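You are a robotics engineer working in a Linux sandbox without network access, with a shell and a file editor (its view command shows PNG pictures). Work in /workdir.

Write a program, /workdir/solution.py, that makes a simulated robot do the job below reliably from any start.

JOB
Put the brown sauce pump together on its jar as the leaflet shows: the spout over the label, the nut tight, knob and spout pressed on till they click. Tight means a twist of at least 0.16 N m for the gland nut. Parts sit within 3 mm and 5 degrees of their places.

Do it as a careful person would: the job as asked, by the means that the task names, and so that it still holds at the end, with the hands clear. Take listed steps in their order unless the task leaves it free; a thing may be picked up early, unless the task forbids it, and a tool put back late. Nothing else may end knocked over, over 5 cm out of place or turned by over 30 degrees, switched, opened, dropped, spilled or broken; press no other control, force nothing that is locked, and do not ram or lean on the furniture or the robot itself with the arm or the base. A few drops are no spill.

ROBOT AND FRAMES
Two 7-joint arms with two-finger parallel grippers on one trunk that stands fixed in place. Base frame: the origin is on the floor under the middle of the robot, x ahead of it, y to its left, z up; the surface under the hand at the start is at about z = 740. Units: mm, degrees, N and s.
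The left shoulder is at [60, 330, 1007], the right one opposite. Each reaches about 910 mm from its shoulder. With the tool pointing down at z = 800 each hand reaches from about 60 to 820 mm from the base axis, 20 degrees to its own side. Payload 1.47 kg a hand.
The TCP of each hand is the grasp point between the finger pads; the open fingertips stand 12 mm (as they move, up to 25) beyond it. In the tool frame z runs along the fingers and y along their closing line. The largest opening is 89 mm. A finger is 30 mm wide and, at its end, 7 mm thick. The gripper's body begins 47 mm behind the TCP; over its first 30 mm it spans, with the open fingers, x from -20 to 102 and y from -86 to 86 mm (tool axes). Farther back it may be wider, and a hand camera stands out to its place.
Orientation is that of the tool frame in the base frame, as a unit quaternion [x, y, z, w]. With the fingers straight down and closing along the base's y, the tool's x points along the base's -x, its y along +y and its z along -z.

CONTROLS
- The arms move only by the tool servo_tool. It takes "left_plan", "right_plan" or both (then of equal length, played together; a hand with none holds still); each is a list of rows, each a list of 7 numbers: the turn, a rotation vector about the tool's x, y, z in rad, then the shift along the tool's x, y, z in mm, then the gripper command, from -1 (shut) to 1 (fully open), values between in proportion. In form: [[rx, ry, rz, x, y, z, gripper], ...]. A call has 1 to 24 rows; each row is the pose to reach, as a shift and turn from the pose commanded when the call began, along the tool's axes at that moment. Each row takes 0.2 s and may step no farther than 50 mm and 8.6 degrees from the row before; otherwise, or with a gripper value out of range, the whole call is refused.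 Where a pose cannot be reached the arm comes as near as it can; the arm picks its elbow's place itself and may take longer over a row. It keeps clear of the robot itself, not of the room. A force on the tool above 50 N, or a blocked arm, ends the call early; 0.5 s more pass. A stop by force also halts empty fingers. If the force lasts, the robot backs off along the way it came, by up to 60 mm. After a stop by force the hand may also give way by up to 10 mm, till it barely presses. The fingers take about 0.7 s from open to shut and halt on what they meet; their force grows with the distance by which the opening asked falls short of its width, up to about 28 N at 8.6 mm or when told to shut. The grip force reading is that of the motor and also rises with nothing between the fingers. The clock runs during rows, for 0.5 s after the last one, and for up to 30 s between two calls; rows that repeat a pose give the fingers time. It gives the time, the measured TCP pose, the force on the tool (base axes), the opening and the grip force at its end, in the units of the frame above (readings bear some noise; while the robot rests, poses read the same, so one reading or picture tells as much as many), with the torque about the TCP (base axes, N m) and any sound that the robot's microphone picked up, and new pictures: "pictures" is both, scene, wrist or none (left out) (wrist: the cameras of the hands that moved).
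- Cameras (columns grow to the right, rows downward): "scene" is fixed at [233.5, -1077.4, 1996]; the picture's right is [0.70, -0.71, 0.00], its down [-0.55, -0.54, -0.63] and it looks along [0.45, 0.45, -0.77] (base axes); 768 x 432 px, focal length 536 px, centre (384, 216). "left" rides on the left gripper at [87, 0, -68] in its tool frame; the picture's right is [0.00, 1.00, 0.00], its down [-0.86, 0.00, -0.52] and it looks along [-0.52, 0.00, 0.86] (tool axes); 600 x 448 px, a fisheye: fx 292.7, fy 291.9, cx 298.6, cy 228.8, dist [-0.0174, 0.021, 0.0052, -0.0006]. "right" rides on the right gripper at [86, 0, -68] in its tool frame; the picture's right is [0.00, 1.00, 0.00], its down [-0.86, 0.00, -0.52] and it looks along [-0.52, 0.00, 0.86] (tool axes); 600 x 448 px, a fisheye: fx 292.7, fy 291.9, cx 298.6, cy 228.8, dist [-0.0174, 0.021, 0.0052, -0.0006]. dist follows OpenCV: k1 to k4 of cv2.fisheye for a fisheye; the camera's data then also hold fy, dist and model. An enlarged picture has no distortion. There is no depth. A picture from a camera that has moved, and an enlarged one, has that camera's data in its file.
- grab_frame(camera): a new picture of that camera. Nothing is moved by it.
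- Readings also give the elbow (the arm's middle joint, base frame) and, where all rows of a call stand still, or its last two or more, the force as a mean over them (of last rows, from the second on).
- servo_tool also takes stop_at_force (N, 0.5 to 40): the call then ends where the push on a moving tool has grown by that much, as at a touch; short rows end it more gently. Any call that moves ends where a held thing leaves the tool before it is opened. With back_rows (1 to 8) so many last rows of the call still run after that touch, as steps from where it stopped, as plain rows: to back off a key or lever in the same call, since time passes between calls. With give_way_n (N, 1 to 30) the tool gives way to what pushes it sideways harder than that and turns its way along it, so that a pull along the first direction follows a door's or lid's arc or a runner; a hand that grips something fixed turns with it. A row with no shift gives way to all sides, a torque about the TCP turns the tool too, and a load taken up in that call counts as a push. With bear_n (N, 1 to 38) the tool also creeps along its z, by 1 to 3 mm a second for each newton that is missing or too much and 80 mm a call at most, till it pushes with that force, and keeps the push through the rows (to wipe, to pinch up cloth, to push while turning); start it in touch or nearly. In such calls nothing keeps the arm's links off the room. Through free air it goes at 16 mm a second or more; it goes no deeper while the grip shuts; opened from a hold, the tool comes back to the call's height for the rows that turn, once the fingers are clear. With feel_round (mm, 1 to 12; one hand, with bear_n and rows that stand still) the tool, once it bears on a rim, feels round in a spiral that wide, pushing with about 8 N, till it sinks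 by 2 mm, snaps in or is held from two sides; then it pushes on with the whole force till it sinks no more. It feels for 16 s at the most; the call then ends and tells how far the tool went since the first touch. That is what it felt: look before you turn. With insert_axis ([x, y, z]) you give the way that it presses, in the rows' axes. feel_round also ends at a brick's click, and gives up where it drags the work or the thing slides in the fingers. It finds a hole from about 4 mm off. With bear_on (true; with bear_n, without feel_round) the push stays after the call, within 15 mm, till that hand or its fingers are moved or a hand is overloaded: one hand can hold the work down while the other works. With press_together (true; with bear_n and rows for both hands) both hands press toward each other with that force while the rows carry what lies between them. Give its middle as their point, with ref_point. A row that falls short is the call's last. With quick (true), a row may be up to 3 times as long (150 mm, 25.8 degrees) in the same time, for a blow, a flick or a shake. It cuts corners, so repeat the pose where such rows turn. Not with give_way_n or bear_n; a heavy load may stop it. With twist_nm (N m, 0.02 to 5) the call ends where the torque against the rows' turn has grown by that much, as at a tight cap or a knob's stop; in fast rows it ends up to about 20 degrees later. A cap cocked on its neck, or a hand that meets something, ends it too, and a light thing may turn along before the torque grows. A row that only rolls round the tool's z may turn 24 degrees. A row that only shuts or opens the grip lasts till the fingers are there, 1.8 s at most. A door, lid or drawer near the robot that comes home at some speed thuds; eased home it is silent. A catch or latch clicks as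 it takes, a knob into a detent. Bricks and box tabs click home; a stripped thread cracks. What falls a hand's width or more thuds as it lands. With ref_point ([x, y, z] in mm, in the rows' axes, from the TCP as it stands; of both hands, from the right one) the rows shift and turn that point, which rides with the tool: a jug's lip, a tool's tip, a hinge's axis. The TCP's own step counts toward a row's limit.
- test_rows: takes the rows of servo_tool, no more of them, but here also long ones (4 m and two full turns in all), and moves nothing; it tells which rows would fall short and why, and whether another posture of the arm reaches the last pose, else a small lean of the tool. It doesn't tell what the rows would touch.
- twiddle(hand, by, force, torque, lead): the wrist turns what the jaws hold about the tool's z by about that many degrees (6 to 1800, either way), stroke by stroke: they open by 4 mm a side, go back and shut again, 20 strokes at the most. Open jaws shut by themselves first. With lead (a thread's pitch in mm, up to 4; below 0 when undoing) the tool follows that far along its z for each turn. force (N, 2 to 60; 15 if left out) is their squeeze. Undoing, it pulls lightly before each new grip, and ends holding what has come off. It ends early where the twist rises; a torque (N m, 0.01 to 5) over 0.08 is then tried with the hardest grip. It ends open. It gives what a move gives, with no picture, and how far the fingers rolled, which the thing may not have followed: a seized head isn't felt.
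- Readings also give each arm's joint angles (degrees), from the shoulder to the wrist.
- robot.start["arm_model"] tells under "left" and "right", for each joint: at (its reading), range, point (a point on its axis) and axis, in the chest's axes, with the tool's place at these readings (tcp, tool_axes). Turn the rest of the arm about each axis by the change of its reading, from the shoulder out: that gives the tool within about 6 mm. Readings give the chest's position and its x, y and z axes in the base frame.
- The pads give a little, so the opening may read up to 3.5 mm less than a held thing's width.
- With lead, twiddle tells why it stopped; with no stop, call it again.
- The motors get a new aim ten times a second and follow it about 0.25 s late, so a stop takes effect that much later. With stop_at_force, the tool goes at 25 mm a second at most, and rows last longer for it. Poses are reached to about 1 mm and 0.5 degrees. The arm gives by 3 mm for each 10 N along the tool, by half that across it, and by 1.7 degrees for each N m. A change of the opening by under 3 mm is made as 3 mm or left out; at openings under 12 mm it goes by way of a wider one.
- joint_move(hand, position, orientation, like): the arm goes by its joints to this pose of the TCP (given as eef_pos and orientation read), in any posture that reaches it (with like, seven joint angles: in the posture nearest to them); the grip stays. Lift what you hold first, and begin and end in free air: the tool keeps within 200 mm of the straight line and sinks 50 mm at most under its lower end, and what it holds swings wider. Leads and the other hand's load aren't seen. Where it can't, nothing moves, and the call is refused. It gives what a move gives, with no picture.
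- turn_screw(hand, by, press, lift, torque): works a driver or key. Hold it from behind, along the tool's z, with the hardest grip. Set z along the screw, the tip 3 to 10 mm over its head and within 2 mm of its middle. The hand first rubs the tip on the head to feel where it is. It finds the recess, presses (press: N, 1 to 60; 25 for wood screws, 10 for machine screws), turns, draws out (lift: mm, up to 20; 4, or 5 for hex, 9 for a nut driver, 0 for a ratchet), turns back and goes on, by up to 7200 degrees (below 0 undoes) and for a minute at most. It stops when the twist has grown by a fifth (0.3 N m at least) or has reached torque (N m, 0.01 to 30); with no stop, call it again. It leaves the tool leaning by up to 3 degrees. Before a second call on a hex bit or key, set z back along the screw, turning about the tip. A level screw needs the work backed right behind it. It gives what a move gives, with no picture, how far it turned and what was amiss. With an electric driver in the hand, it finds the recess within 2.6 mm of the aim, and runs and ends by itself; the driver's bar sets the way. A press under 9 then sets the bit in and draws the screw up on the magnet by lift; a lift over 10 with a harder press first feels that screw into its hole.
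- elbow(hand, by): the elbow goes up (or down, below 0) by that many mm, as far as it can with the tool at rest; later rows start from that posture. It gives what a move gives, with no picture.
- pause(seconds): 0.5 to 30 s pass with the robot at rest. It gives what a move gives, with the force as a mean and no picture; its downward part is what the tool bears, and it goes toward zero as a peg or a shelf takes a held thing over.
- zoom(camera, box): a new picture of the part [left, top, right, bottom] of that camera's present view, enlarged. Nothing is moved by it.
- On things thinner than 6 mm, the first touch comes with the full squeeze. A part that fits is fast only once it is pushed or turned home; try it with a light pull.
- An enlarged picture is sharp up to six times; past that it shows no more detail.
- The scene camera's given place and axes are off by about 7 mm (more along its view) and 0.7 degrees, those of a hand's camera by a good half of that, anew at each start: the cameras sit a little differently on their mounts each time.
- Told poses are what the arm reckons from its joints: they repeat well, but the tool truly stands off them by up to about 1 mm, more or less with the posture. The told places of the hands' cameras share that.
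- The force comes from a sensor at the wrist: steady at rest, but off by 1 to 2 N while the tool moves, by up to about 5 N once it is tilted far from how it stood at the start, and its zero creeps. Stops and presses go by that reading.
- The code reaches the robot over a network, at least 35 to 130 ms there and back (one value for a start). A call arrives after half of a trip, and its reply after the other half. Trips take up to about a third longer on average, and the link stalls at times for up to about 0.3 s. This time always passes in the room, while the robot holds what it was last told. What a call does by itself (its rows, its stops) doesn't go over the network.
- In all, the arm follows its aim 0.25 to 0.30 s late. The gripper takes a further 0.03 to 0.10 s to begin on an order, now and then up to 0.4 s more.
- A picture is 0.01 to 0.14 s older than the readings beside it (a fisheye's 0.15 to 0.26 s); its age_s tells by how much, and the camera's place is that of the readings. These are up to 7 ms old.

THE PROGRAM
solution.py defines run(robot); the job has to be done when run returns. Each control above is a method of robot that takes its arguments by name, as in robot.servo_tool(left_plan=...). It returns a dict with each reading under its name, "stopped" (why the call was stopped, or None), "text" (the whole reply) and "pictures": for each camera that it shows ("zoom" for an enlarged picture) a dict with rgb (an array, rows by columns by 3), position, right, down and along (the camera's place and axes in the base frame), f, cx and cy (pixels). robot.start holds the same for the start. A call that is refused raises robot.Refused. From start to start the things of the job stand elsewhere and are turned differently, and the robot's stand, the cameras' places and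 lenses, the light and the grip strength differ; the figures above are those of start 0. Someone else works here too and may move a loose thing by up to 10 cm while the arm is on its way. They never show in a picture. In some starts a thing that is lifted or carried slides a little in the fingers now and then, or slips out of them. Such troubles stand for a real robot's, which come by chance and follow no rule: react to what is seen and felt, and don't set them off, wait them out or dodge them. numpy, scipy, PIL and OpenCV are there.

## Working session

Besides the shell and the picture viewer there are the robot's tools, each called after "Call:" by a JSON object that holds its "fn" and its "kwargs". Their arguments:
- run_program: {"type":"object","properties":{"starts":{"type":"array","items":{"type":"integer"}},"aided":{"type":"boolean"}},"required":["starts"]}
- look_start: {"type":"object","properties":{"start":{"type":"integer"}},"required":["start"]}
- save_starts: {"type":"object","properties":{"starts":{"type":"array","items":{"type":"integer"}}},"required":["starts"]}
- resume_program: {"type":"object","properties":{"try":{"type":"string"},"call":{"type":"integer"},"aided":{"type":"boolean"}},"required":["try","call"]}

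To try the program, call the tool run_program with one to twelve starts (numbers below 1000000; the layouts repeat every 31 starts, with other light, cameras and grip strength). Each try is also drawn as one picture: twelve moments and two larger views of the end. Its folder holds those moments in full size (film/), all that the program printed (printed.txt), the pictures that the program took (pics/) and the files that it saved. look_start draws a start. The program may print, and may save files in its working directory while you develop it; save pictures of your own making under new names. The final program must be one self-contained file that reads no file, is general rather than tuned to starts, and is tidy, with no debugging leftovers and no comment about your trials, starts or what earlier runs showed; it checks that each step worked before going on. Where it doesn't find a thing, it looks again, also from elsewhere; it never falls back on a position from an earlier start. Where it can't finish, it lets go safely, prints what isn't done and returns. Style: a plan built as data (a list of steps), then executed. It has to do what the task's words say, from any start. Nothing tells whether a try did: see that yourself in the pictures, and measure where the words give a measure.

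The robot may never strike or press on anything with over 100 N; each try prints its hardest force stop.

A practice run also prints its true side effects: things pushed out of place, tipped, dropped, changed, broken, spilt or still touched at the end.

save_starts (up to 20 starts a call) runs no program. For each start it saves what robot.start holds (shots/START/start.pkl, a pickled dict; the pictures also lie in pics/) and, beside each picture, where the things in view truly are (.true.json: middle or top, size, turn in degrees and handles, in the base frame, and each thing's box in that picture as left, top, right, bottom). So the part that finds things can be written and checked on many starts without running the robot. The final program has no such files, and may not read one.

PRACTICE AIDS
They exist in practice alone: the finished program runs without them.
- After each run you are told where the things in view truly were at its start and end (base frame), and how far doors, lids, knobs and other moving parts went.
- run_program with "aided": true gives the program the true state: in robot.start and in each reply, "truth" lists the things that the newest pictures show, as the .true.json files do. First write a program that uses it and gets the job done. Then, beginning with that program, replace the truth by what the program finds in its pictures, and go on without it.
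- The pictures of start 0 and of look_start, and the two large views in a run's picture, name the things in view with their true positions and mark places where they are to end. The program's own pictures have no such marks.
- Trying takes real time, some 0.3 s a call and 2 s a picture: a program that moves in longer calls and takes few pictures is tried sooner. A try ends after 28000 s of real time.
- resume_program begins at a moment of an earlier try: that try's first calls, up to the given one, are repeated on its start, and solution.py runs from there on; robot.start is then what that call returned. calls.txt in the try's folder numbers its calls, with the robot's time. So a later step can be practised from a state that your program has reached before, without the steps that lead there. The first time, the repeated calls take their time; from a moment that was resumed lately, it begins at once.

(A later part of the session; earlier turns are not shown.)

```bash
cd /workdir && cat dev/c_things.py dev/z_dev.py dev/e19.py dev/e21.py dev/sm.py
```

```text
# ---------------------------------------------------------------- the things of the job

TABLE = 740.0
FALLEN = 28.0  # a thing that tilts more than this no longer stands


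def ring(radius, height):
    a = np.radians(np.arange(0, 360, 45))
    return np.stack([radius * np.cos(a), radius * np.sin(a), height + 0 * a], 1)


@dataclass(frozen=True, eq=False)
class Thing:
    """A thing in its own frame: the origin is under its middle, and z is up as the leaflet shows it."""

    name: str
    shapes: tuple
    radius: float
    height: float
    colour: tuple = None        # its colour ...
    patch: np.ndarray = None    # ... at these points where it stands
    flank: np.ndarray = None    # ... and at these where it has fallen over
    period: float = 0.0         # the turn after which it looks the same; 0 if it is round
    wobble: float = 0.0         # how far it may lean where it is kept, in degrees
    support: float = 0.6        # the share of its edges that a true sighting shows
    width: float = 0.0          # the opening at which it is held
    tips: tuple = (0, 0, 0)     # where the fingertips come to
    soft: bool = False
    rests: tuple = (0,)         # the tilts at which it can come to rest
    waist: float = 0.0          # the height at which it is taken when it has fallen over
    holes: tuple = ()           # a board's holes and pegs

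    @property
    def opening(self):
        """How far the fingers open to take it and to let it go."""
        return max(2 * self.radius if self.soft else self.width, 12) + 16

    @cached_property
    def points(self):
        """Points all over it."""
        eyes = 900 * np.vstack([np.eye(3), -np.eye(3)]) + 5
        return np.vstack([[0, 0, 0]] + [tuple(shape.edges(eye, 5.0))[0] for shape in self.shapes for eye in eyes])

    @cached_property
    def marks(self):
        """The points at which a picture of it shows corners."""
        if not isinstance(self.shapes[0], Block):
            return self.points
        beyond = np.abs(self.points[1:, :2]) > self.shapes[0].core[:2] + 0.1
        return np.vstack([self.points[1:][beyond[:, 0] == beyond[:, 1]], *(ring(8, 0) + hole for hole in self.holes)])

    @cached_property
    def middle(self):
        return (self.points.min(0) + self.points.max(0)) / 2

    @cached_property
    def size(self):
        """The radius of the ball round its middle that holds it."""
        return np.linalg.norm(self.points - self.middle, axis=1).max()

    def gap(self, points):
        """How far points, given in its frame, lie from it."""
        shape = self.shapes[0]
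        level = shape.outside(points) if isinstance(shape, Block) else np.hypot(*(points - self.middle).T[:2]) - self.radius
        return np.maximum(level, np.abs(points[:, 2] - self.height / 2) - self.height / 2)

    def coloured_at(self, pose):
        """The points that show its colour in a pose, if there are any."""
        return self.patch if pose.tilt < FALLEN else self.flank

    def belied(self, pose, view):
        """Whether a view lacks its colour where a pose would put it. Things without a flank vary too much."""
        points = self.coloured_at(pose)
        if self.flank is None or points is None:
            return False
        return view.sample(view.likeness(self.colour), view.pixels(pose(points))).mean() < 0.1

    def mismatch(self, one, other):
        """How far its foot or its top moves between two poses."""
        ends = [[0, 0, 0], [0, 0, self.height]]
        return np.linalg.norm(one(ends) - other(ends), axis=1).max()

    def resting(self, point, tilt):
        """The poses in which it rests at a tilt, with its middle over a point of a level surface."""
        tilted = Pose(R=turn([0, tilt, 0]))
        pose = tilted.shifted(point - [*tilted(self.middle)[:2], tilted(self.points)[:, 2].min()])
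        count = int(np.clip(1.1 * self.size, 24, 60)) if tilt % 180 or self.period else 1
        return pose.turned(np.arange(count) * 360 / count, self.middle)


SPOUT_PATH = ([(0, 0, 27.6)] + [(0, 13.6 * (np.cos(a) - 1), 57.4 + 13.6 * np.sin(a)) for a in np.radians([0, 22, 45, 68, 90])]
              + [(0, -49.9 - 14.2 * np.sin(a), 56.8 + 14.2 * np.cos(a)) for a in np.radians([0, 23, 47, 70])] + [(0, -68, 48.5)])

PEG_BOARD = Thing("peg board", (Block(110, 140, 9, 0, 20),), 178, 20, (87, 111, 127), ring(95, 20), period=180,
                  holes=((55, 0, 20), (55, 0, 35), (55, 90, 20), (-55, 101, 20)))
DRYING_BOARD = Thing("drying board", (Block(110, 140, 9, 0, 20),), 178, 20, (87, 111, 127), ring(95, 20), period=180,
                     holes=((50, -90, 20), (-50, -100, 20)))
JAR = Thing("jar", (Block(52.5, 67.5, 8.5, 1, 95, 4.8),), 86, 95, (184, 167, 129), ring(35, 94), period=180, support=0.45, width=5)
LID = Thing("lid", (Block(54, 69, 9, 8.4, 11.2), Turned((16, 11.2), (19.7, 11.2), (18.8, 28), (16, 28), at=(0, 22, 0)),
                    Turned((6, 11.2), (10.3, 11.2), (10.3, 23.8), (6, 23.8), at=(0, -40, 0))),
            88, 28, (152, 144, 125), ring(48, 11.2), period=360, support=0.5, width=40, tips=(0, 22, 14))
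SEAL = Thing("seal", (Turned((13.4, 0), (15.5, 0), (15.5, 8.4), (18.6, 8.4), (18.6, 10.5), (13.4, 10.5)),),
             18.6, 10.5, (181, 82, 70), ring(16, 10.5), ring(16, 5), support=0.75, width=16.5, tips=(0, 0, 6), soft=True, rests=(0, 180), waist=5)
BARREL = Thing("barrel", (Turned((4, 0), (11.2, 0), (12.7, 2), (12.7, 100.3), (18.1, 100.3), (18.1, 103.1), (12.7, 103.1),
                                 (12.7, 115), (9.6, 115), (9.6, 4)),),
               18.1, 115, (16, 15, 12), ring(4, 115), support=0.55, width=25, tips=(0, 0, 104.8), rests=(0, 87), waist=60)
BALL = Thing("ball", (Sphere(7),), 7, 14, (110, 98, 80), ring(2.5, 13), ring(2.5, 13), support=0.65, width=14, tips=(0, 0, 3.5))
SPRING = Thing("spring", (Turned((7.3, 1.8), (8.8, 1.8), (8.8, 59), (7.3, 59)),), 9, 60, support=0.65, width=18, tips=(0, 0, 41), rests=(0, 90), waist=30)
PLUNGER = Thing("plunger", (Turned((0, 0), (9.05, 0), (9.05, 13.2), (5, 13.2), (5, 97.4), (3.8, 99), (0, 99)),),
                9, 99, (238, 235, 208), flank=ring(5, 6.5), wobble=2.0, support=0.65, width=10, tips=(0, 0, 78), rests=(0, 93), waist=55)
GUIDE = Thing("rod guide", (Turned((5.55, 0), (9.1, 0), (9.1, 7.2), (12.85, 7.2), (12.85, 15.55), (5.55, 15.55)),),
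              12.85, 15.55, (238, 235, 208), ring(9, 15.55), ring(8, 11), support=0.75, width=25.6, tips=(0, 0, 8), rests=(0, 62, 90, 180), waist=11)
NUT = Thing("gland nut", (Turned((20, 0), (24.8, 0), (24.8, 37), (24.2, 37), (24.2, 40), (6, 40), (6, 36), (20, 36), plain=(3,)),),
            25, 40, (54, 52, 46), ring(16, 40), width=49.4, tips=(0, 0, 24), rests=(0, 90, 180), waist=20)
KNOB = Thing("knob", (Turned((5, 0), (11, 0), (11, 12), (18.95, 14.5), (18.95, 22.8), (17, 26), (10, 27.5), (0, 28), (0, 15)),),
             19, 28, (112, 67, 43), ring(10, 27), ring(10, 18), support=0.75, width=37.8, tips=(0, 0, 13), rests=(0, 62, 90, 180), waist=18.5)
SPOUT = Thing("spout", (Turned((0, 0), (5.6, 0), (5.6, 10.4), (9.5, 10.4), (9.5, 26.6), (5, 27.6), (0, 27.6), plain=(5,)),
                        Pipe(5, *SPOUT_PATH)),
              45, 76, period=360, wobble=2.0, support=0.65, width=10, tips=(0, -3, 54), rests=(-96, 96), waist=46)

# Where the boards' pegs and holes hold the parts, in the boards' frames.
HOMES = {
    LID: (DRYING_BOARD, Pose([20, 45, 20])),
    BALL: (DRYING_BOARD, Pose([50, -90, 27])),
    SEAL: (PEG_BOARD, Pose([-70, -100, 20])),
    GUIDE: (PEG_BOARD, Pose([0, -100, 20])),
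    KNOB: (PEG_BOARD, Pose([68, -95, 20])),
    NUT: (PEG_BOARD, Pose([-50, -25, 20])),
    SPRING: (PEG_BOARD, Pose([55, 0, 20])),
    PLUNGER: (PEG_BOARD, Pose([55, 90, 6])),
    SPOUT: (PEG_BOARD, Pose([-55, 101, 11.5], turn([9, 0, 0]))),
}


# ================= dev layer
import pickle, sys, time as _time, traceback
np.set_printoptions(suppress=True,precision=1,linewidth=200)
LOG=open('log.txt','w',buffering=1); ST=dict(n=0,t=0,T={},T0={},calls=0,step='',robot=None)
def log(*a): print(f"[{ST['t']:.0f} #{ST['calls']}]",*a,file=LOG)
KEY={'jar':'jar','lid':'lid','seal':'seal','barrel':'barrel','ball':'ball','spring':'spring','plunger':'plunger','rod guide':'guide','gland nut':'nut','knob':'knob','spout':'spout','peg board':'peg','drying board':'drying'}
def key(n): w=n.split(); return w[-2] if w[-1]=='board' else w[-1]
def tdesc(t): return f"{t['centre'][:2]} z{t['foot_top_z']} yaw {t['yaw']} tilt {t['tilt']}"
class Spy:
    def __init__(s,r): s.r=r; s.start=r.start; s.Refused=r.Refused; s.take(r.start)
    def take(s,rep):
        ST['t']=rep.get('time',ST['t'])
        if 'truth' in rep: ST['T']={key(t['name']):t for t in rep['truth']}
    def __getattr__(s,name):
        def f(**k):
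            rep=getattr(s.r,name)(**k); ST['calls']+=1; s.take(rep)
            ex=[l[:200] for l in rep['text'].split('\n') if l.strip() and not l.startswith(('left_','right_','time','chest','picture','stopped in row')) and 'joints allow' not in l and name not in('zoom','grab_frame','pause')]
            opts={a:b for a,b in k.items() if 'plan' not in a and a not in('camera','box','seconds','like','orientation')}
            h='left' if 'left_plan' in k or k.get('hand')=='left' else 'right'
            if ex or (rep.get('stopped') and 'stop_at_force' not in opts) or (opts and 'stop_at_force' not in opts): log('     .',name,opts,'p',rep[h+'_eef_pos'],'F',rep[h+'_force'],'Tz',rep[h+'_wrist_torque'][2],'w',rep[h+'_grip_width'],'|',(rep.get('stopped') or '')[:110],ex)
            elif rep.get('stopped'): log('     . touch',rep[h+'_eef_pos'],'F',rep[h+'_force'],'' if 'as much as was asked' in rep['stopped'] else rep['stopped'])
            return rep
        return f
ALL=[JAR,LID,SEAL,BARREL,BALL,SPRING,PLUNGER,GUIDE,NUT,KNOB,SPOUT,PEG_BOARD,DRYING_BOARD]
_fit=fit_edges
def fit_edges(shapes,start,views,slack,reach=2.0,screens=(),**k):
    f=_fit(shapes,start,views,slack,reach,screens,**k); th=[t for t in ALL if t.shapes is shapes]; n=KEY[th[0].name] if th else '?'
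    v=views[0]; held=not v.tool.p.any(); caller=sys._getframe(1).f_code.co_name
    if caller.startswith('<'): caller=sys._getframe(2).f_code.co_name
    if not hasattr(v,'num'):
        ST['n']+=1; v.num=ST['n']; v.best=-1
        if KEEP: pickle.dump(([(w.lens,vars(w.tool),vars(w.mount),w.width) for w in views],n,vars(start),[([KEY[t.name] for t in ALL if t.shapes is sh][0],vars(p)) for sh,p in screens],ST['T']),open(f'v{v.num:03d}_{n}_{caller}.pkl','wb'))
    if f.support>v.best:
        v.best=f.support; cv2.imwrite(f'v{v.num:03d}_{n}_{caller}.jpg',overlay(v,[(shapes,f.pose)],600,screens)[:,:,::-1])
    d=f.pose.p-start.p; rv=Rotation.from_matrix(f.pose.R@start.R.T).as_rotvec(degrees=True); t=ST['T'].get(n)
    log(f'   v{v.num} {caller} {n} sup {f.support:.2f} n {f.count} p',f.pose.p,'yaw %.1f'%f.pose.yaw,'d',d,rv,'TRUE '+tdesc(t) if t else '')
    return f
_sweep=sweep
def sweep(thing,view,rest,radius,*a,**k):
    if len(rest)>40 and radius==20 or sys._getframe(1).f_code.co_name=='examine': return _sweep(thing,view,rest,radius,*a,**k)
    t=_time.process_time(); r=_sweep(thing,view,rest,radius,*a,**k)
    if radius>30 or not r or r[0][0]<0.25:
        tt=ST['T'].get(KEY[thing.name]); log('   sweep',thing.name,radius,'%.1fs'%(_time.process_time()-t),[('%.2f'%s,p.p.round().tolist(),round(p.yaw)) for s,p in r],'TRUE '+tdesc(tt) if tt else '')
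    return r
def spy(cls,name,after=None):
    f=getattr(cls,name)
    def g(s,*a,**k):
        r=f(s,*a,**k); log('  ',name,after(s,r,*a) if after else r); return r
    setattr(cls,name,g)
spy(Job,'enter',lambda s,r,h,m,d:f'probe {r} mouth {m} foot {(h.pose*h.hold).p} F {h.force}')
spy(Job,'close_on',lambda s,r,h,t,g,*a:f'{h.name} {t.name} w {h.width} yaw {h.yaw_of(g):.0f} lean {180-g.tilt:.0f} reach {h.reach_left(g):.0f} err {h.pose.p-g.p} F {h.force} J {np.round(h.reply[h.name+"_joint angles"])}')
spy(Hand,'open_to',lambda s,r,w:f'{w:.0f} -> w {s.width} sq {s.squeeze} p {s.pose.p} F {s.force}')
spy(Job,'shows_label'); spy(Job,'press_home',lambda s,r,h,*a:f'{r} F {h.force} foot {(h.pose*h.hold).p if h.part else h.pose.p}')
spy(Job,'slide_jar',lambda s,r,route,spins:f'{[p.p for p in route]} {spins}')
_lg=Job.let_go
def _let_go(s,h,*a): log('   let_go foot',(h.pose*h.hold).p,'F',h.force); return _lg(s,h,*a)
Job.let_go=_let_go
def world(robot,job):
    T={}
    for cam in ('scene',):
        robot.grab_frame(camera=cam); T.update(ST['T'])
    for n,t in T.items():
        o=ST['T0'].get(n)
        if o and (np.abs(np.array(o['centre'])-t['centre']).max()>2.5 or abs(o['tilt']-t['tilt'])>3): log('  WORLD',n,tdesc(o),'->',tdesc(t))
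        ST['T0'][n]=t
_run=run
def run(robot):
    aided='truth' in robot.start; robot=Spy(robot)
    for k,(title,action,*args) in enumerate(PLAN):
        def wrapped(job,*a,title=title,action=action):
            log('==',title)
            try: action(job,*a)
            except Setback as e: log('!! SETBACK',e); raise
            except Exception: log(traceback.format_exc()); raise
            finally:
                if aided: world(robot,job)
            if not (job.left.part or job.right.part):
                pickle.dump(dict(poses={t.name:vars(p) for t,p in job.poses.items()},built=[t.name for t in job.built],mounts=[vars(job.left.mount),vars(job.right.mount)],call=ST['calls']),open(f'state{[s[0] for s in PLAN0].index(title):02d}.pkl','wb'))
        PLAN[k]=(title,wrapped,*args)
    if RESUME:
        st=RESUME; by={t.name:t for t in ALL}; init=Job.__init__
        robot.start['pictures']={k:robot.r.grab_frame(camera=k)['pictures'][k] for k in('left','right')}
        def new(s,r):
            init(s,r); s.poses={by[n]:Pose(**p) for n,p in st['poses'].items()}; s.built=[by[n] for n in st['built']]; s.left.mount,s.right.mount=[Pose(**m) for m in st['mounts']]; s.left.doubt=s.right.doubt=np.zeros(6)
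        Job.__init__=new; del PLAN[:st['step']+1]
    if UPTO: del PLAN[[s[0] for s in PLAN].index(PLAN0[UPTO][0])+1:]
    _run(robot)
    log('END')
PLAN0=list(PLAN)
def pd(p): return f'{p.p} tilt {p.tilt:.0f} yaw {p.yaw:.0f}'
def tr(part): t=ST['T'].get(KEY[part.name]); return f"TRUE {t['centre']} tilt {t['tilt']}" if t else 'TRUE ?'
spy(Job,'leads',lambda s,r,v,part:f'{part.name} eye {v.eye.round()} '+' '.join(f'{m:.2f}{p.round()}' for m,p in r)+tr(part))
spy(Job,'side_grip',lambda s,r,part:f'{r[0].name} yaw {r[0].yaw_of(r[1]):.0f} hold {(r[1].inverse()*s.poses[part])([0,0,part.waist])} lean {np.degrees(np.arctan2(r[1].R[2,0],-r[1].R[2,2])):.0f} -> {s.righting_lean(r[0],part,r[1],r[1].inverse()*s.poses[part]):.0f}')
_ex=Job.examine
def _examine(s,part,point,expected):
    global fit_edges
    loud=fit_edges; fits=[]
    def quiet(sh,st,views,*a,**k):
        f=_fit(sh,st,views,*a,**k)
        if len(views)==4: fits.append((f,views))
        return f
    fit_edges=quiet; t=_time.process_time()
    try: r=_ex(s,part,point,expected)
    finally: fit_edges=loud
    ST['n']+=1
    if fits:
        f,views=[x for x in fits if x[0].pose is r][0] if r else max(fits,key=lambda x:x[0].support)
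        tile(f"v{ST['n']:03d}_{KEY[part.name]}_examine.jpg",[overlay(v,[(part.shapes,f.pose)],400) for v in(views[0],views[3])],2)
        pickle.dump(([(w.lens,vars(w.tool),vars(w.mount),w.width) for w in views],KEY[part.name],vars(Pose(point)),{t.name:vars(p) for t,p in s.poses.items()},[t.name for t in s.built],ST['T']),open(f"x{ST['n']:03d}_{KEY[part.name]}.pkl",'wb'))
    log(f"   examine v{ST['n']} {part.name} at {point.round()} ->",f"{'OK' if r else 'none'} {f.pose(part.middle)} tilt {f.pose.tilt:.0f} sup {f.support:.2f} n {f.count}" if fits else 'nothing',tr(part),'%.0fs'%(_time.process_time()-t))
    return r
Job.examine=_examine
_ld=Job.leads
def _leads(s,v,part):
    global sweep
    loud=sweep; sweep=_sweep
    try: r=_ld(s,v,part)
    finally: sweep=loud
    ST['n']+=1; im=v.rgb.copy()
    for m,p in r: cv2.circle(im,tuple(v.pixels(p).astype(int).tolist()),int(4+20*m),(255,0,255),1)
    cv2.imwrite(f"v{ST['n']:03d}_{KEY[part.name]}_leads.jpg",im[:,:,::-1]); return r
Job.leads=_leads

_br=View.brightness
def _brightness(s,p):
    r=_br(s,p); ST.setdefault('B',[]).append(int(r)); return r
View.brightness=_brightness
spy(Job,'lies_in_barrel',lambda s,r,h,part:f"{part.name} {r} {ST['B'][-4:]}")
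DROPS={}
_play=Hand.play
def play(s,poses,**o):
    if not DROPS:
        rng=np.random.default_rng(int(s.robot.start['pictures']['scene']['rgb'].sum())+SALT); DROPS['x']=0
        for t in ALL[1:11]:
            d=rng.uniform(25,430); u=rng.uniform()
            if u<SHARE.get(KEY[t.name],SHARE.get('*',0)): DROPS[t.name]=d
        log('DROPS',DROPS)
    n=s.part.name if s.part else None
    if n in DROPS and not o:
        for i,(a,b) in enumerate(zip([s.aim]+poses,poses)):
            DROPS[n]-=np.linalg.norm(a.p-b.p)
            if DROPS[n]<0:
                del DROPS[n]; k=max(0,i-10)
                if k: _play(s,poses[:k])
                steps=[s.aim.inverse()*p for p in poses[k:i+3]]; g=2*(s.part.opening)/89-1
                rows=[[*Rotation.from_matrix(q.R).as_rotvec().tolist(),*q.p.tolist(),-1 if j+k<i else g] for j,q in enumerate(steps)]
                s.read(s.robot.servo_tool(**{s.name+'_plan':rows}),1.0); s.opening=s.part.opening; _play(s,[s.aim]); s.opening=0
                log('!! DROPPED',n,(s.pose*s.hold).p); return _play(s,[s.aim])
    return _play(s,poses,**o)
Hand.play=play

# knock parts over on purpose before they are picked
_pk=Job.pick; FL={}
def _pick(s,part):
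    if not FL:
        rng=np.random.default_rng(int(s.robot.start['pictures']['scene']['rgb'].sum())+SALT); FL['x']=0
        for t in ALL[1:11]:
            if rng.uniform()<FLIP.get(KEY[t.name],0): FL[t.name]=rng.uniform()
    if part.name in FL:
        u=FL.pop(part.name); pose=s.locate(part); s.astray[part]=pose.p
        if part in (SEAL,GUIDE,NUT,KNOB):
            s.poses[part]=pose*Pose([0,0,2*part.waist],turn([0,180,0])); keep=s.poses[part]
            fl=s.floor; hand,grip=s.side_grip(part); s.take_turn(hand).opening=part.opening; s.close_on(hand,part,grip,45)
            hand.shift(30*UP); tool=s.free_spot(hand); hand.hold=hand.hold*(keep.inverse()*pose)
        else:
            hand=s.hand_for(pose.p); hand.opening=part.opening
            s.close_on(hand,part,s.best_grip(hand,part),part.height-part.tips[2]+17); hand.shift(30*UP)
            rl=s.righting_lean; s.righting_lean=lambda *a:75; tool=s.free_spot(hand); del s.righting_lean
        tool.p[2]=TABLE+hand.hang(tool); s.free_spot=lambda h:tool
        try: s.set_down(hand)
        finally: del s.free_spot
        log('!! FLIPPED',part.name)
    return _pk(s,part)
Job.pick=_pick
"""short summary of the logs of a run number"""
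import sys,glob,re
for d in sorted(glob.glob(f'/workdir/runs/{sys.argv[1]}_start{sys.argv[2] if len(sys.argv)>2 else "*"}'),key=lambda d:int(d.split('start')[1])):
    print('#####',d.split('/')[-1]); step=''; touches=0; o=[]; seen=set()
    for l in (x for x in open(d+"/log.txt") if x[0]=="[" or "Error" in x and not print(x)):
        t,l=(l.rstrip().split("] ",1)+[""])[:2]; t+=']'; s=re.sub(r'\s+',' ',l.strip())
        if s.startswith('=='): step=s[3:]; touches=0
        elif s.startswith('. touch'):
            touches+=1
            if len(s.split(']')[-1])>3: print(t,step,'|',s[:170])
        elif ' see_held ' in s:
            m=re.search(r'(v\d+) see_held (\w+) sup (\S+).*TRUE.*tilt (\d+)',s)
            if m and m[1] not in seen and (float(m[3])<0.7 or int(m[4])>2): print(t,step,'| held',m[1],m[3],'tilt',m[4])
            if m: seen.add(m[1])
        elif s.startswith('enter'): o+=[f"{step.split()[2] if step.split()[1]=='the' else step}:{touches}"]*(touches>0); touches=0
        elif s.startswith(('!!','Traceback','END')) or 'Error' in s: print(t,s[:170]) if 'slipped out' not in s else 0
        elif s.startswith(('examine','side_grip','lies_in_barrel')): print(t,'  ',s[:170])
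        elif s.startswith('WORLD'):
            n=s.split()[1]
            if n not in step and not(n=='jar' and 'jar' in step): print(t,step,'|',s[:150])
        elif s.startswith('. ') and not re.search(r"heard: (thud|snap)[a-z, ]*'\]|twiddle|torque grew|joint_move",s): print(t,step,'|',re.sub(r'servo_tool|Tz \S+','',s)[:200])
    print('   touches',' '.join(o))
```

```bash
cd /workdir && cat dev/a_vision.py
```

```text
from collections import namedtuple
from contextlib import suppress
from dataclasses import dataclass
from functools import cached_property
from itertools import product

import cv2
import numpy as np
from scipy.optimize import least_squares
from scipy.spatial.transform import Rotation

UP = np.array([0.0, 0.0, 1.0])


# ---------------------------------------------------------------- geometry

class Pose:
    """A rigid placement: rotation matrix R and position p in mm."""

    def __init__(self, p=(0, 0, 0), R=None):
        self.p = np.array(p, float)
        self.R = np.eye(3) if R is None else np.array(R, float)

    def __mul__(self, other):
        return Pose(self(other.p), self.R @ other.R)

    def __call__(self, points):
        return np.asarray(points, float) @ self.R.T + self.p

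    def inverse(self):
        return Pose(-self.R.T @ self.p, self.R.T)

    def shifted(self, by):
        return Pose(self.p + by, self.R)

    def nudged(self, step):
        """Shifted by step[:3] and turned about its own origin by step[3:] degrees."""
        return Pose(self.p + step[:3], turn(step[3:]) @ self.R)

    def step_to(self, other):
        """The step by which this pose is nudged to the other."""
        return np.r_[other.p - self.p, Rotation.from_matrix(other.R @ self.R.T).as_rotvec(degrees=True)]

    def distance(self, other):
        """The largest difference from another pose, in mm or degrees."""
        return np.abs(self.step_to(other)).max()

    def turned_about(self, pivot, degrees):
        """Turned about a point that is given in its own frame."""
        return (self * Pose(pivot)).nudged([0, 0, 0, *degrees]) * Pose(pivot).inverse()

    def turned(self, yaws, pivot=(0, 0, 0)):
        """This pose turned by each of the yaws."""
        return [self.turned_about(pivot, [0, 0, yaw]) for yaw in yaws]

    @property
    def yaw(self):
        return np.degrees(np.arctan2(-self.R[0, 1], self.R[1, 1]))

    @property
    def heading(self):
        """The yaw of a tool that points down with its x the way that this pose's z leans."""
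        return np.degrees(np.arctan2(-self.R[1, 2], -self.R[0, 2]))

    @property
    def tilt(self):
        return np.degrees(np.arccos(np.clip(self.R[2, 2], -1, 1)))


def turn(degrees):
    return Rotation.from_rotvec(np.asarray(degrees, float), degrees=True).as_matrix()


def upright(p, yaw=0.0):
    return Pose(p, turn([0, 0, yaw]))


def pointing_down(p, yaw=0.0):
    return Pose(p, turn([0, 0, yaw]) @ np.diag([-1.0, 1.0, -1.0]))


def leaning(p, yaw, lean):
    """A tool that points down and then leans about its closing line; a positive lean raises the camera."""
    return pointing_down(p, yaw) * Pose(R=turn([0, lean, 0]))


def wrap(angle, period=360.0):
    return (angle + period / 2) % period - period / 2


def unit(v):
    return v / (np.linalg.norm(v, axis=-1, keepdims=True) + 1e-12)


def apart(a, b):
    """The level distance between two points."""
    return float(np.hypot(a[0] - b[0], a[1] - b[1]))


def fingertip(width):
    """How far the fingertips stand beyond the TCP: they swing on 55 mm links."""
    return np.sqrt(55.0 ** 2 - (width / 2 - 9.0) ** 2) - 29.5


# ---------------------------------------------------------------- shapes
# A shape gives the points and directions of the edges that it shows to an eye.

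class Turned:
    """A solid of revolution. Its (radius, height) profile runs from the foot up and over the top."""

    def __init__(self, *profile, at=(0, 0, 0), plain=()):
        self.profile = np.array(profile, float)
        self.at = np.array(at, float)
        self.plain = plain
        self.section = np.zeros((4 * int(self.profile[:, 1].max()) + 9, 4 * int(self.profile[:, 0].max()) + 9), np.uint8)
        cv2.fillPoly(self.section, [np.round(self.profile * 4 + [0, 2]).astype(np.int32)], 1)
        self.section = cv2.erode(self.section, np.ones((3, 3), np.uint8))

    def edges(self, eye, spacing):
        eye = eye - self.at
        sides = np.roll(self.profile, -1, 0) - self.profile
        normals = unit(sides[:, ::-1] * [1, -1])
        points, directions = [], []
        for i, (r, z) in enumerate(self.profile):
            if r > 0 and i not in self.plain:
                a = np.linspace(0, 2 * np.pi, max(12, int(2 * np.pi * r / spacing)), endpoint=False)
                radial = np.stack([np.cos(a), np.sin(a), 0 * a], 1)
                ring = r * radial + z * UP
                below, above = (((n[0] * radial + n[1] * UP) * (eye - ring)).sum(1) > 0 for n in normals[[i - 1, i]])
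                shown = (below != above) | (below & above & (normals[i - 1] @ normals[i] < 0.65))
                points.append(ring[shown])
                directions.append(np.cross(UP, radial[shown]))
            if abs(sides[i, 0]) < 0.01 and sides[i, 1] > 4 and np.hypot(*eye[:2]) > 2 * r > 0:
                heights = np.arange(z + 1, z + sides[i, 1] - 0.9, spacing)[:, None]
                for sign in (1, -1):
                    a = np.arctan2(eye[1], eye[0]) + sign * np.arccos(r / np.hypot(*eye[:2]))
                    points.append([r * np.cos(a), r * np.sin(a), 0] + heights * UP)
                    directions.append(0 * heights + UP)
        return np.vstack(points) + self.at, np.vstack(directions)

    def contains(self, points):
        q = points - self.at
        rows = np.clip(np.round(q[..., 2] * 4 + 2), 0, self.section.shape[0] - 1).astype(int)
        columns = np.clip(np.round(np.hypot(q[..., 0], q[..., 1]) * 4), 0, self.section.shape[1] - 1).astype(int)
        return self.section[rows, columns] > 0


class Block:
    """An upright box with round corners; with a wall's thickness, an open one with a round rim."""

    def __init__(self, half_x, half_y, corner, foot, top, wall=0.0):
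        self.core = np.array([half_x - corner, half_y - corner, 0.0])
        self.corner, self.foot, self.top, self.wall = corner, foot, top, wall

    def outline(self, spacing):
        """Points round the box at height 0, and the outward direction at each."""
        bases, outward = [], []
        for along, across in (np.eye(3)[[0, 1]], np.eye(3)[[1, 0]]):
            steps = np.linspace(-1, 1, int(self.core @ along / spacing) + 2)[:, None] * self.core * along
            for sign in (1, -1):
                bases.append(steps + sign * self.core * across)
                outward.append(0 * steps + sign * across)
        a = np.radians([30, 60, 120, 150, 210, 240, 300, 330])
        outward.append(np.stack([np.cos(a), np.sin(a), 0 * a], 1))
        bases.append(np.sign(outward[-1]) * self.core)
        return np.vstack(bases) + self.corner * np.vstack(outward), np.vstack(outward)

    def edges(self, eye, spacing):
        rim, outward = self.outline(spacing)
        directions = np.cross(UP, outward)
        facing = (unit(eye - rim) * outward).sum(1) > 0.15
        edges = [(rim[facing] + self.foot * UP, directions[facing])]
        if self.wall:
            bead = rim - self.wall / 2 * outward + (self.top - self.wall / 2) * UP
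            sideways = unit(np.cross(directions, eye - bead))
            for flank in (sideways, -sideways):
                shown = flank[:, 2] > -0.3
                edges.append(((bead + self.wall / 2 * flank)[shown], directions[shown]))
        else:
            edges.append((rim + self.top * UP, directions))
        return (np.vstack(v) for v in zip(*edges))

    def outside(self, points):
        """How far points lie outside the box, seen from above."""
        return np.linalg.norm(np.maximum(np.abs(points[..., :2]) - self.core[:2], 0), axis=-1) - self.corner

    def contains(self, points):
        return (self.outside(points) < -0.4) & (points[..., 2] > self.foot) & (points[..., 2] < self.top - 0.4 - 2 * self.wall)


class Pipe:
    """A round tube along a chain of points."""

    def __init__(self, radius, *path):
        self.radius, self.path = radius, np.array(path, float)

    def edges(self, eye, spacing):
        points, directions = [], []
        for a, b in zip(self.path, self.path[1:]):
            count = max(1, int(np.linalg.norm(b - a) / spacing))
            middles = a + (np.arange(count)[:, None] + 0.5) / count * (b - a)
            sideways = np.cross(unit(b - a), unit(eye - middles))
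            clear = np.linalg.norm(sideways, axis=1) > 0.3
            for sign in (1, -1):
                points.append((middles + sign * self.radius * unit(sideways))[clear])
                directions.append((0 * middles + unit(b - a))[clear])
        return np.vstack(points), np.vstack(directions)

    def contains(self, points):
        inside = np.zeros(points.shape[:-1], bool)
        for a, b in zip(self.path, self.path[1:]):
            t = np.clip((points - a) @ (b - a) / ((b - a) @ (b - a)), 0, 1)
            inside |= np.linalg.norm(points - a - t[..., None] * (b - a), axis=-1) < self.radius - 0.4
        return inside


class Sphere:
    """A mirror ball. It shows its outline and, more plainly, the horizon."""

    def __init__(self, radius):
        self.radius = radius

    def edges(self, eye, spacing):
        centre = self.radius * UP
        sight = unit(eye - centre)
        a = np.linspace(0, 2 * np.pi, 24, endpoint=False)[:, None]
        u = unit(np.cross(sight, [0.0, 1.0, 0.2]))
        outline = np.cos(a) * u + np.sin(a) * np.cross(sight, u)
        horizon = unit(sight + np.hstack([np.cos(a), np.sin(a), 0 * a - 0.07]))
        return (centre + self.radius * np.vstack([outline, horizon]),
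                np.vstack([unit(np.roll(loop, -1, 0) - np.roll(loop, 1, 0)) for loop in (outline, horizon)]))

    def contains(self, points):
        return np.zeros(points.shape[:-1], bool)


def hidden(shapes, points, eye):
    """Which of the points the shapes hide from the eye."""
    steps = np.cumsum(np.linspace(0.6, 4.0, 60))[:, None, None]
    sight = points + steps * unit(eye - points)
    return np.any([shape.contains(sight).any(0) for shape in shapes], 0)


# ---------------------------------------------------------------- pictures

class View:
    """A hand camera's picture, with the pose of the tool and of the camera on it."""

    def __init__(self, picture, tool, mount, width):
        self.lens, self.tool, self.mount, self.width = picture, tool, mount, width
        self.rgb = picture["rgb"]
        smooth = cv2.GaussianBlur(np.sqrt(self.rgb.astype(np.float32) + 6), (0, 0), 1.1)
        self.slopes = [cv2.Sobel(smooth, cv2.CV_32F, dx, 1 - dx, scale=1 / 8) for dx in (1, 0)]
        self.interest = np.ones(self.rgb.shape[:2], np.float32)
        self.grain = max(0.02, float(np.percentile(np.sqrt(sum(s ** 2 for s in self.slopes).sum(2)), 35)))

    @property
    def eye(self):
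        return self.tool(self.mount.p)

    def pixels(self, points, mount=None):
        return project(self.lens, (self.tool * (mount or self.mount)).inverse()(points))

    def sample(self, image, pixels):
        flat = pixels.reshape(-1, 2).astype(np.float32)
        padded = np.resize(flat, (-(-len(flat) // 1000), 1000, 2))
        values = cv2.remap(image, padded, None, cv2.INTER_LINEAR)
        return values.reshape(padded.shape[0] * 1000, -1)[:len(flat)].reshape(*pixels.shape[:-1], -1)

    def brightness(self, points):
        return np.median(self.sample(self.rgb, self.pixels(points)).sum(1))

    def contrast(self, pixels, normals):
        """The change of colour across and along edges, in units of the picture's grain."""
        du, dv = (self.sample(s, pixels) for s in self.slopes)
        nu, nv = normals[..., :1], normals[..., 1:]
        return (np.linalg.norm(du * nu + dv * nv, axis=-1) / self.grain,
                np.linalg.norm(dv * nu - du * nv, axis=-1) / self.grain)

    def edge_field(self, blur):
        """The directions of the picture's edges as double angles, scaled from 0 to 1 by how plain they are."""
        smooth = cv2.GaussianBlur(np.sqrt(self.rgb.astype(np.float32) + 6), (0, 0), blur)
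        du, dv = (cv2.Sobel(smooth, cv2.CV_32F, dx, 1 - dx, scale=2.5 * blur / 8) for dx in (1, 0))
        scale = self.interest / ((du * du + dv * dv).sum(2) + 1)
        return np.dstack([(du * du - dv * dv).sum(2) * scale, 2 * (du * dv).sum(2) * scale])

    def corners(self):
        """How strongly the picture changes in all directions round each pixel, from 0 to 1."""
        change = sum(cv2.cornerMinEigenVal(np.sqrt(plane.astype(np.float32) + 6), 9) for plane in cv2.split(self.rgb))
        return np.clip(change / 6, 0, 1) ** 0.4 * self.interest

    def discount(self, points, radius):
        """Makes a search pay little heed to what lies within some pixels of the points."""
        for pixel in self.pixels(points).astype(int).tolist():
            cv2.circle(self.interest, pixel, radius, 0.2, -1)

    def likeness(self, colour):
        """How like a colour each pixel is, from 0 to 1. Hue counts for much and brightness for little."""
        mix = np.array([[1 / 3, 1 / 3, 1 / 3], [1, -1, 0], [0, -1, 1]]) / [[0.55], [0.15], [0.17]]
        gap = np.log((cv2.blur(self.rgb, (3, 3)) + 10.0) / (np.array(colour) + 10.0)) @ mix.T
        return np.exp(-(gap ** 2).sum(2) / 2).astype(np.float32)

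    def normals(self, points, directions):
        """The pixels of edge points, the edges' normals there, and the pixels per mm."""
        pixels = self.pixels(points)
        along = unit(self.pixels(points + 0.1 * directions) - pixels)
        across = unit(np.cross(directions, points - self.eye))
        normals = along[..., ::-1] * [1, -1]
        return pixels, normals, np.abs(((self.pixels(points + across) - pixels) * normals).sum(-1)) + 1e-6

    def sees(self, points):
        """Which points lie in the picture, and not behind the gripper."""
        pixels = self.pixels(points)
        size = np.array(self.rgb.shape[1::-1])
        clear = ((pixels > 4) & (pixels < size - 5)).all(-1)
        eye, ray = self.mount.p, self.tool.inverse()(points) - self.mount.p
        clear &= unit(ray) @ self.mount.R[:, 2] > 0.48
        tip = fingertip(self.width)
        for x in (15.5, 8.0, 0.0, -8.0, -15.5):
            t = (x - eye[0]) / np.minimum(ray[..., 0], -1e-6)
            y, z = np.abs(eye[1] + t * ray[..., 1]) - self.width / 2, eye[2] + t * ray[..., 2]
            finger = (y > -0.6) & (((y < 8) & (z < tip + 0.8)) | ((y < 15) & (z < tip - 7)))
            clear &= ~((t < 1) & (finger | ((y > -3) & (z < tip - 36)) | (z < -38)))
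        return clear


def project(lens, points):
    """The pixels of points that are given in the camera's frame."""
    if lens.get("model") == "fisheye":
        radius = np.hypot(points[..., 0], points[..., 1]) + 1e-9
        angle = np.arctan2(radius, points[..., 2])
        scale = angle * np.polyval([*lens["dist"][::-1], 1.0], angle ** 2) / radius
    else:
        scale = 1 / np.maximum(points[..., 2], 1e-3)
    focal = [lens["f"], lens.get("fy", lens["f"])]
    return points[..., :2] * scale[..., None] * focal + [lens["cx"] - 0.5, lens["cy"] - 0.5]


def shown_edges(shapes, pose, view, spacing, screens=()):
    """The edges of a thing that a view shows, in the thing's frame. Screens are (shapes, pose) in the way."""
    eye = pose.inverse()(view.eye)
    points, directions = (np.vstack(v) for v in zip(*(shape.edges(eye, spacing) for shape in shapes)))
    keep = view.sees(pose(points)) & ~hidden(shapes, points, eye)
    for screen, place in screens:
        keep &= ~hidden(screen, (place.inverse() * pose)(points), place.inverse()(view.eye))
    return points[keep], directions[keep]


def match_edges(shapes, pose, view, reach, screens=()):
    """Pairs each edge point of a thing with the best edge of the picture within reach (mm)."""
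    points, directions = shown_edges(shapes, pose, view, 1.5, screens)
    if not len(points):
        return points, np.zeros((0, 2)), np.zeros((0, 2)), np.zeros(0), np.zeros(0)
    pixels, normals, scale = view.normals(pose(points), directions @ pose.R.T)
    span = np.maximum(reach * scale, 1.8)[:, None]
    steps = np.linspace(-1, 1, 2 * int(span.max() * 1.5) + 3)
    across, along = view.contrast(pixels[:, None] + (span * steps)[..., None] * normals[:, None], normals[:, None])
    peak = np.zeros(across.shape, bool)
    peak[:, 1:-1] = (across[:, 1:-1] >= across[:, :-2]) & (across[:, 1:-1] > across[:, 2:])
    merit = np.where(peak & (across > 2.5) & (across > 1.8 * along), np.sqrt(across) * np.exp(-steps ** 2), 0)
    best, rows = np.clip(merit.argmax(1), 1, len(steps) - 2), np.arange(len(points))
    a, b, c = (across[rows, best + k] for k in (-1, 0, 1))
    offset = steps[best] + np.clip((a - c) / np.minimum(2 * (a - 2 * b + c), -1e-6), -1, 1) * (steps[1] - steps[0])
    weight = np.where(merit[rows, best] > 0, np.minimum(b / 8, 1.0), 0.0)
    return points, pixels + span * offset[:, None] * normals, normals, scale, weight


Fit = namedtuple("Fit", "pose support count")


def fit_edges(shapes, start, views, slack, reach=2.0, screens=(), pivot=(0, 0, 0), mount_slack=(0,) * 6):
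    """Fits a thing's edges to the views. With mount_slack, it also corrects the camera's mount in them.

    A slack is the expected error of the six values of a pose, which turns about the pivot; zero holds a value fixed.
    The support is the share of the edges that were found.
    """
    slack = np.array([slack, mount_slack], float)
    free, pivot, mount = slack > 0, Pose(pivot), views[0].mount

    def placed(x):
        steps = np.zeros(slack.shape)
        steps[free] = x * slack[free]
        return (start * pivot).nudged(steps[0]) * pivot.inverse(), mount.nudged(steps[1])

    def misses(pose, camera, view, points, targets, normals, scale):
        return ((view.pixels(pose(points), camera) - targets) * normals).sum(1) / scale

    def residuals(x, matches, tolerance):
        poses, terms = placed(x), [x]
        for *match, weight in matches:
            miss = misses(*poses, *match) / tolerance
            terms.append(np.sqrt(weight) * miss / np.sqrt(1 + miss ** 2 / 2))
        return np.concatenate(terms)

    x = np.zeros(free.sum())
    while True:
        pose, camera = placed(x)
        for view in views:
            view.mount = camera
        matches = [(view, *match_edges(shapes, pose, view, max(reach, 0.7), screens)) for view in views]
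        if reach < 0.5:
            break
        x = least_squares(residuals, x, args=(matches, max(reach / 3, 0.2)), xtol=1e-4, ftol=1e-4, max_nfev=12).x
        reach *= 0.65
    found = np.concatenate([(np.abs(misses(pose, camera, *m[:-1])) < np.maximum(0.4, 0.7 / m[4])) & (m[5] > 0)
                            for m in matches])
    return Fit(pose, found.sum() / max(len(found), 15), len(found))


def sweep(thing, view, poses, radius, step, count=3, screens=()):
    """The likeliest places of a thing, shifted from one of the poses by up to radius, with their scores."""
    blur = max(0.55 * step * view.lens["f"] / np.linalg.norm(poses[0].p - view.eye), 1.0)
    field = view.edge_field(blur)
    likeness = view.likeness(thing.colour) if thing.colour else None
    tiles = int(radius / 40) + 1
    middles = (np.arange(tiles) + 0.5) / tiles * 2 * radius - radius
    span = np.arange(-round(radius / tiles / step), round(radius / tiles / step) + 1) * step
    offsets = np.array([[x, y, 0] for x in span for y in span])
    results = []
    for pose in (pose.shifted([x, y, 0]) for x in middles for y in middles for pose in poses):
        points, directions = shown_edges(thing.shapes, pose, view, max(thing.radius / 6, 2.0), screens)
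        if len(points) < 10:
            continue
        u, v = view.normals(pose(points), directions @ pose.R.T)[1].T
        along = view.sample(field, view.pixels(pose(points) + offsets[:, None]))
        scores = (along * np.stack([u * u - v * v, 2 * u * v], 1)).sum((1, 2)) / (len(points) + 10)
        patch = thing.coloured_at(pose)
        if patch is not None:
            scores *= 0.25 + 0.75 * view.sample(likeness, view.pixels(pose(patch) + offsets[:, None])).mean((1, 2))
        results += [(scores[k], pose.shifted(offsets[k])) for k in np.argsort(-scores)[:25]]
    best = []
    for score, pose in sorted(results, key=lambda result: -result[0]):
        if score > 0.08 and len(best) < count and all(thing.mismatch(pose, other) > 3 * step for _, other in best):
            best.append((score, pose))
    return best
```

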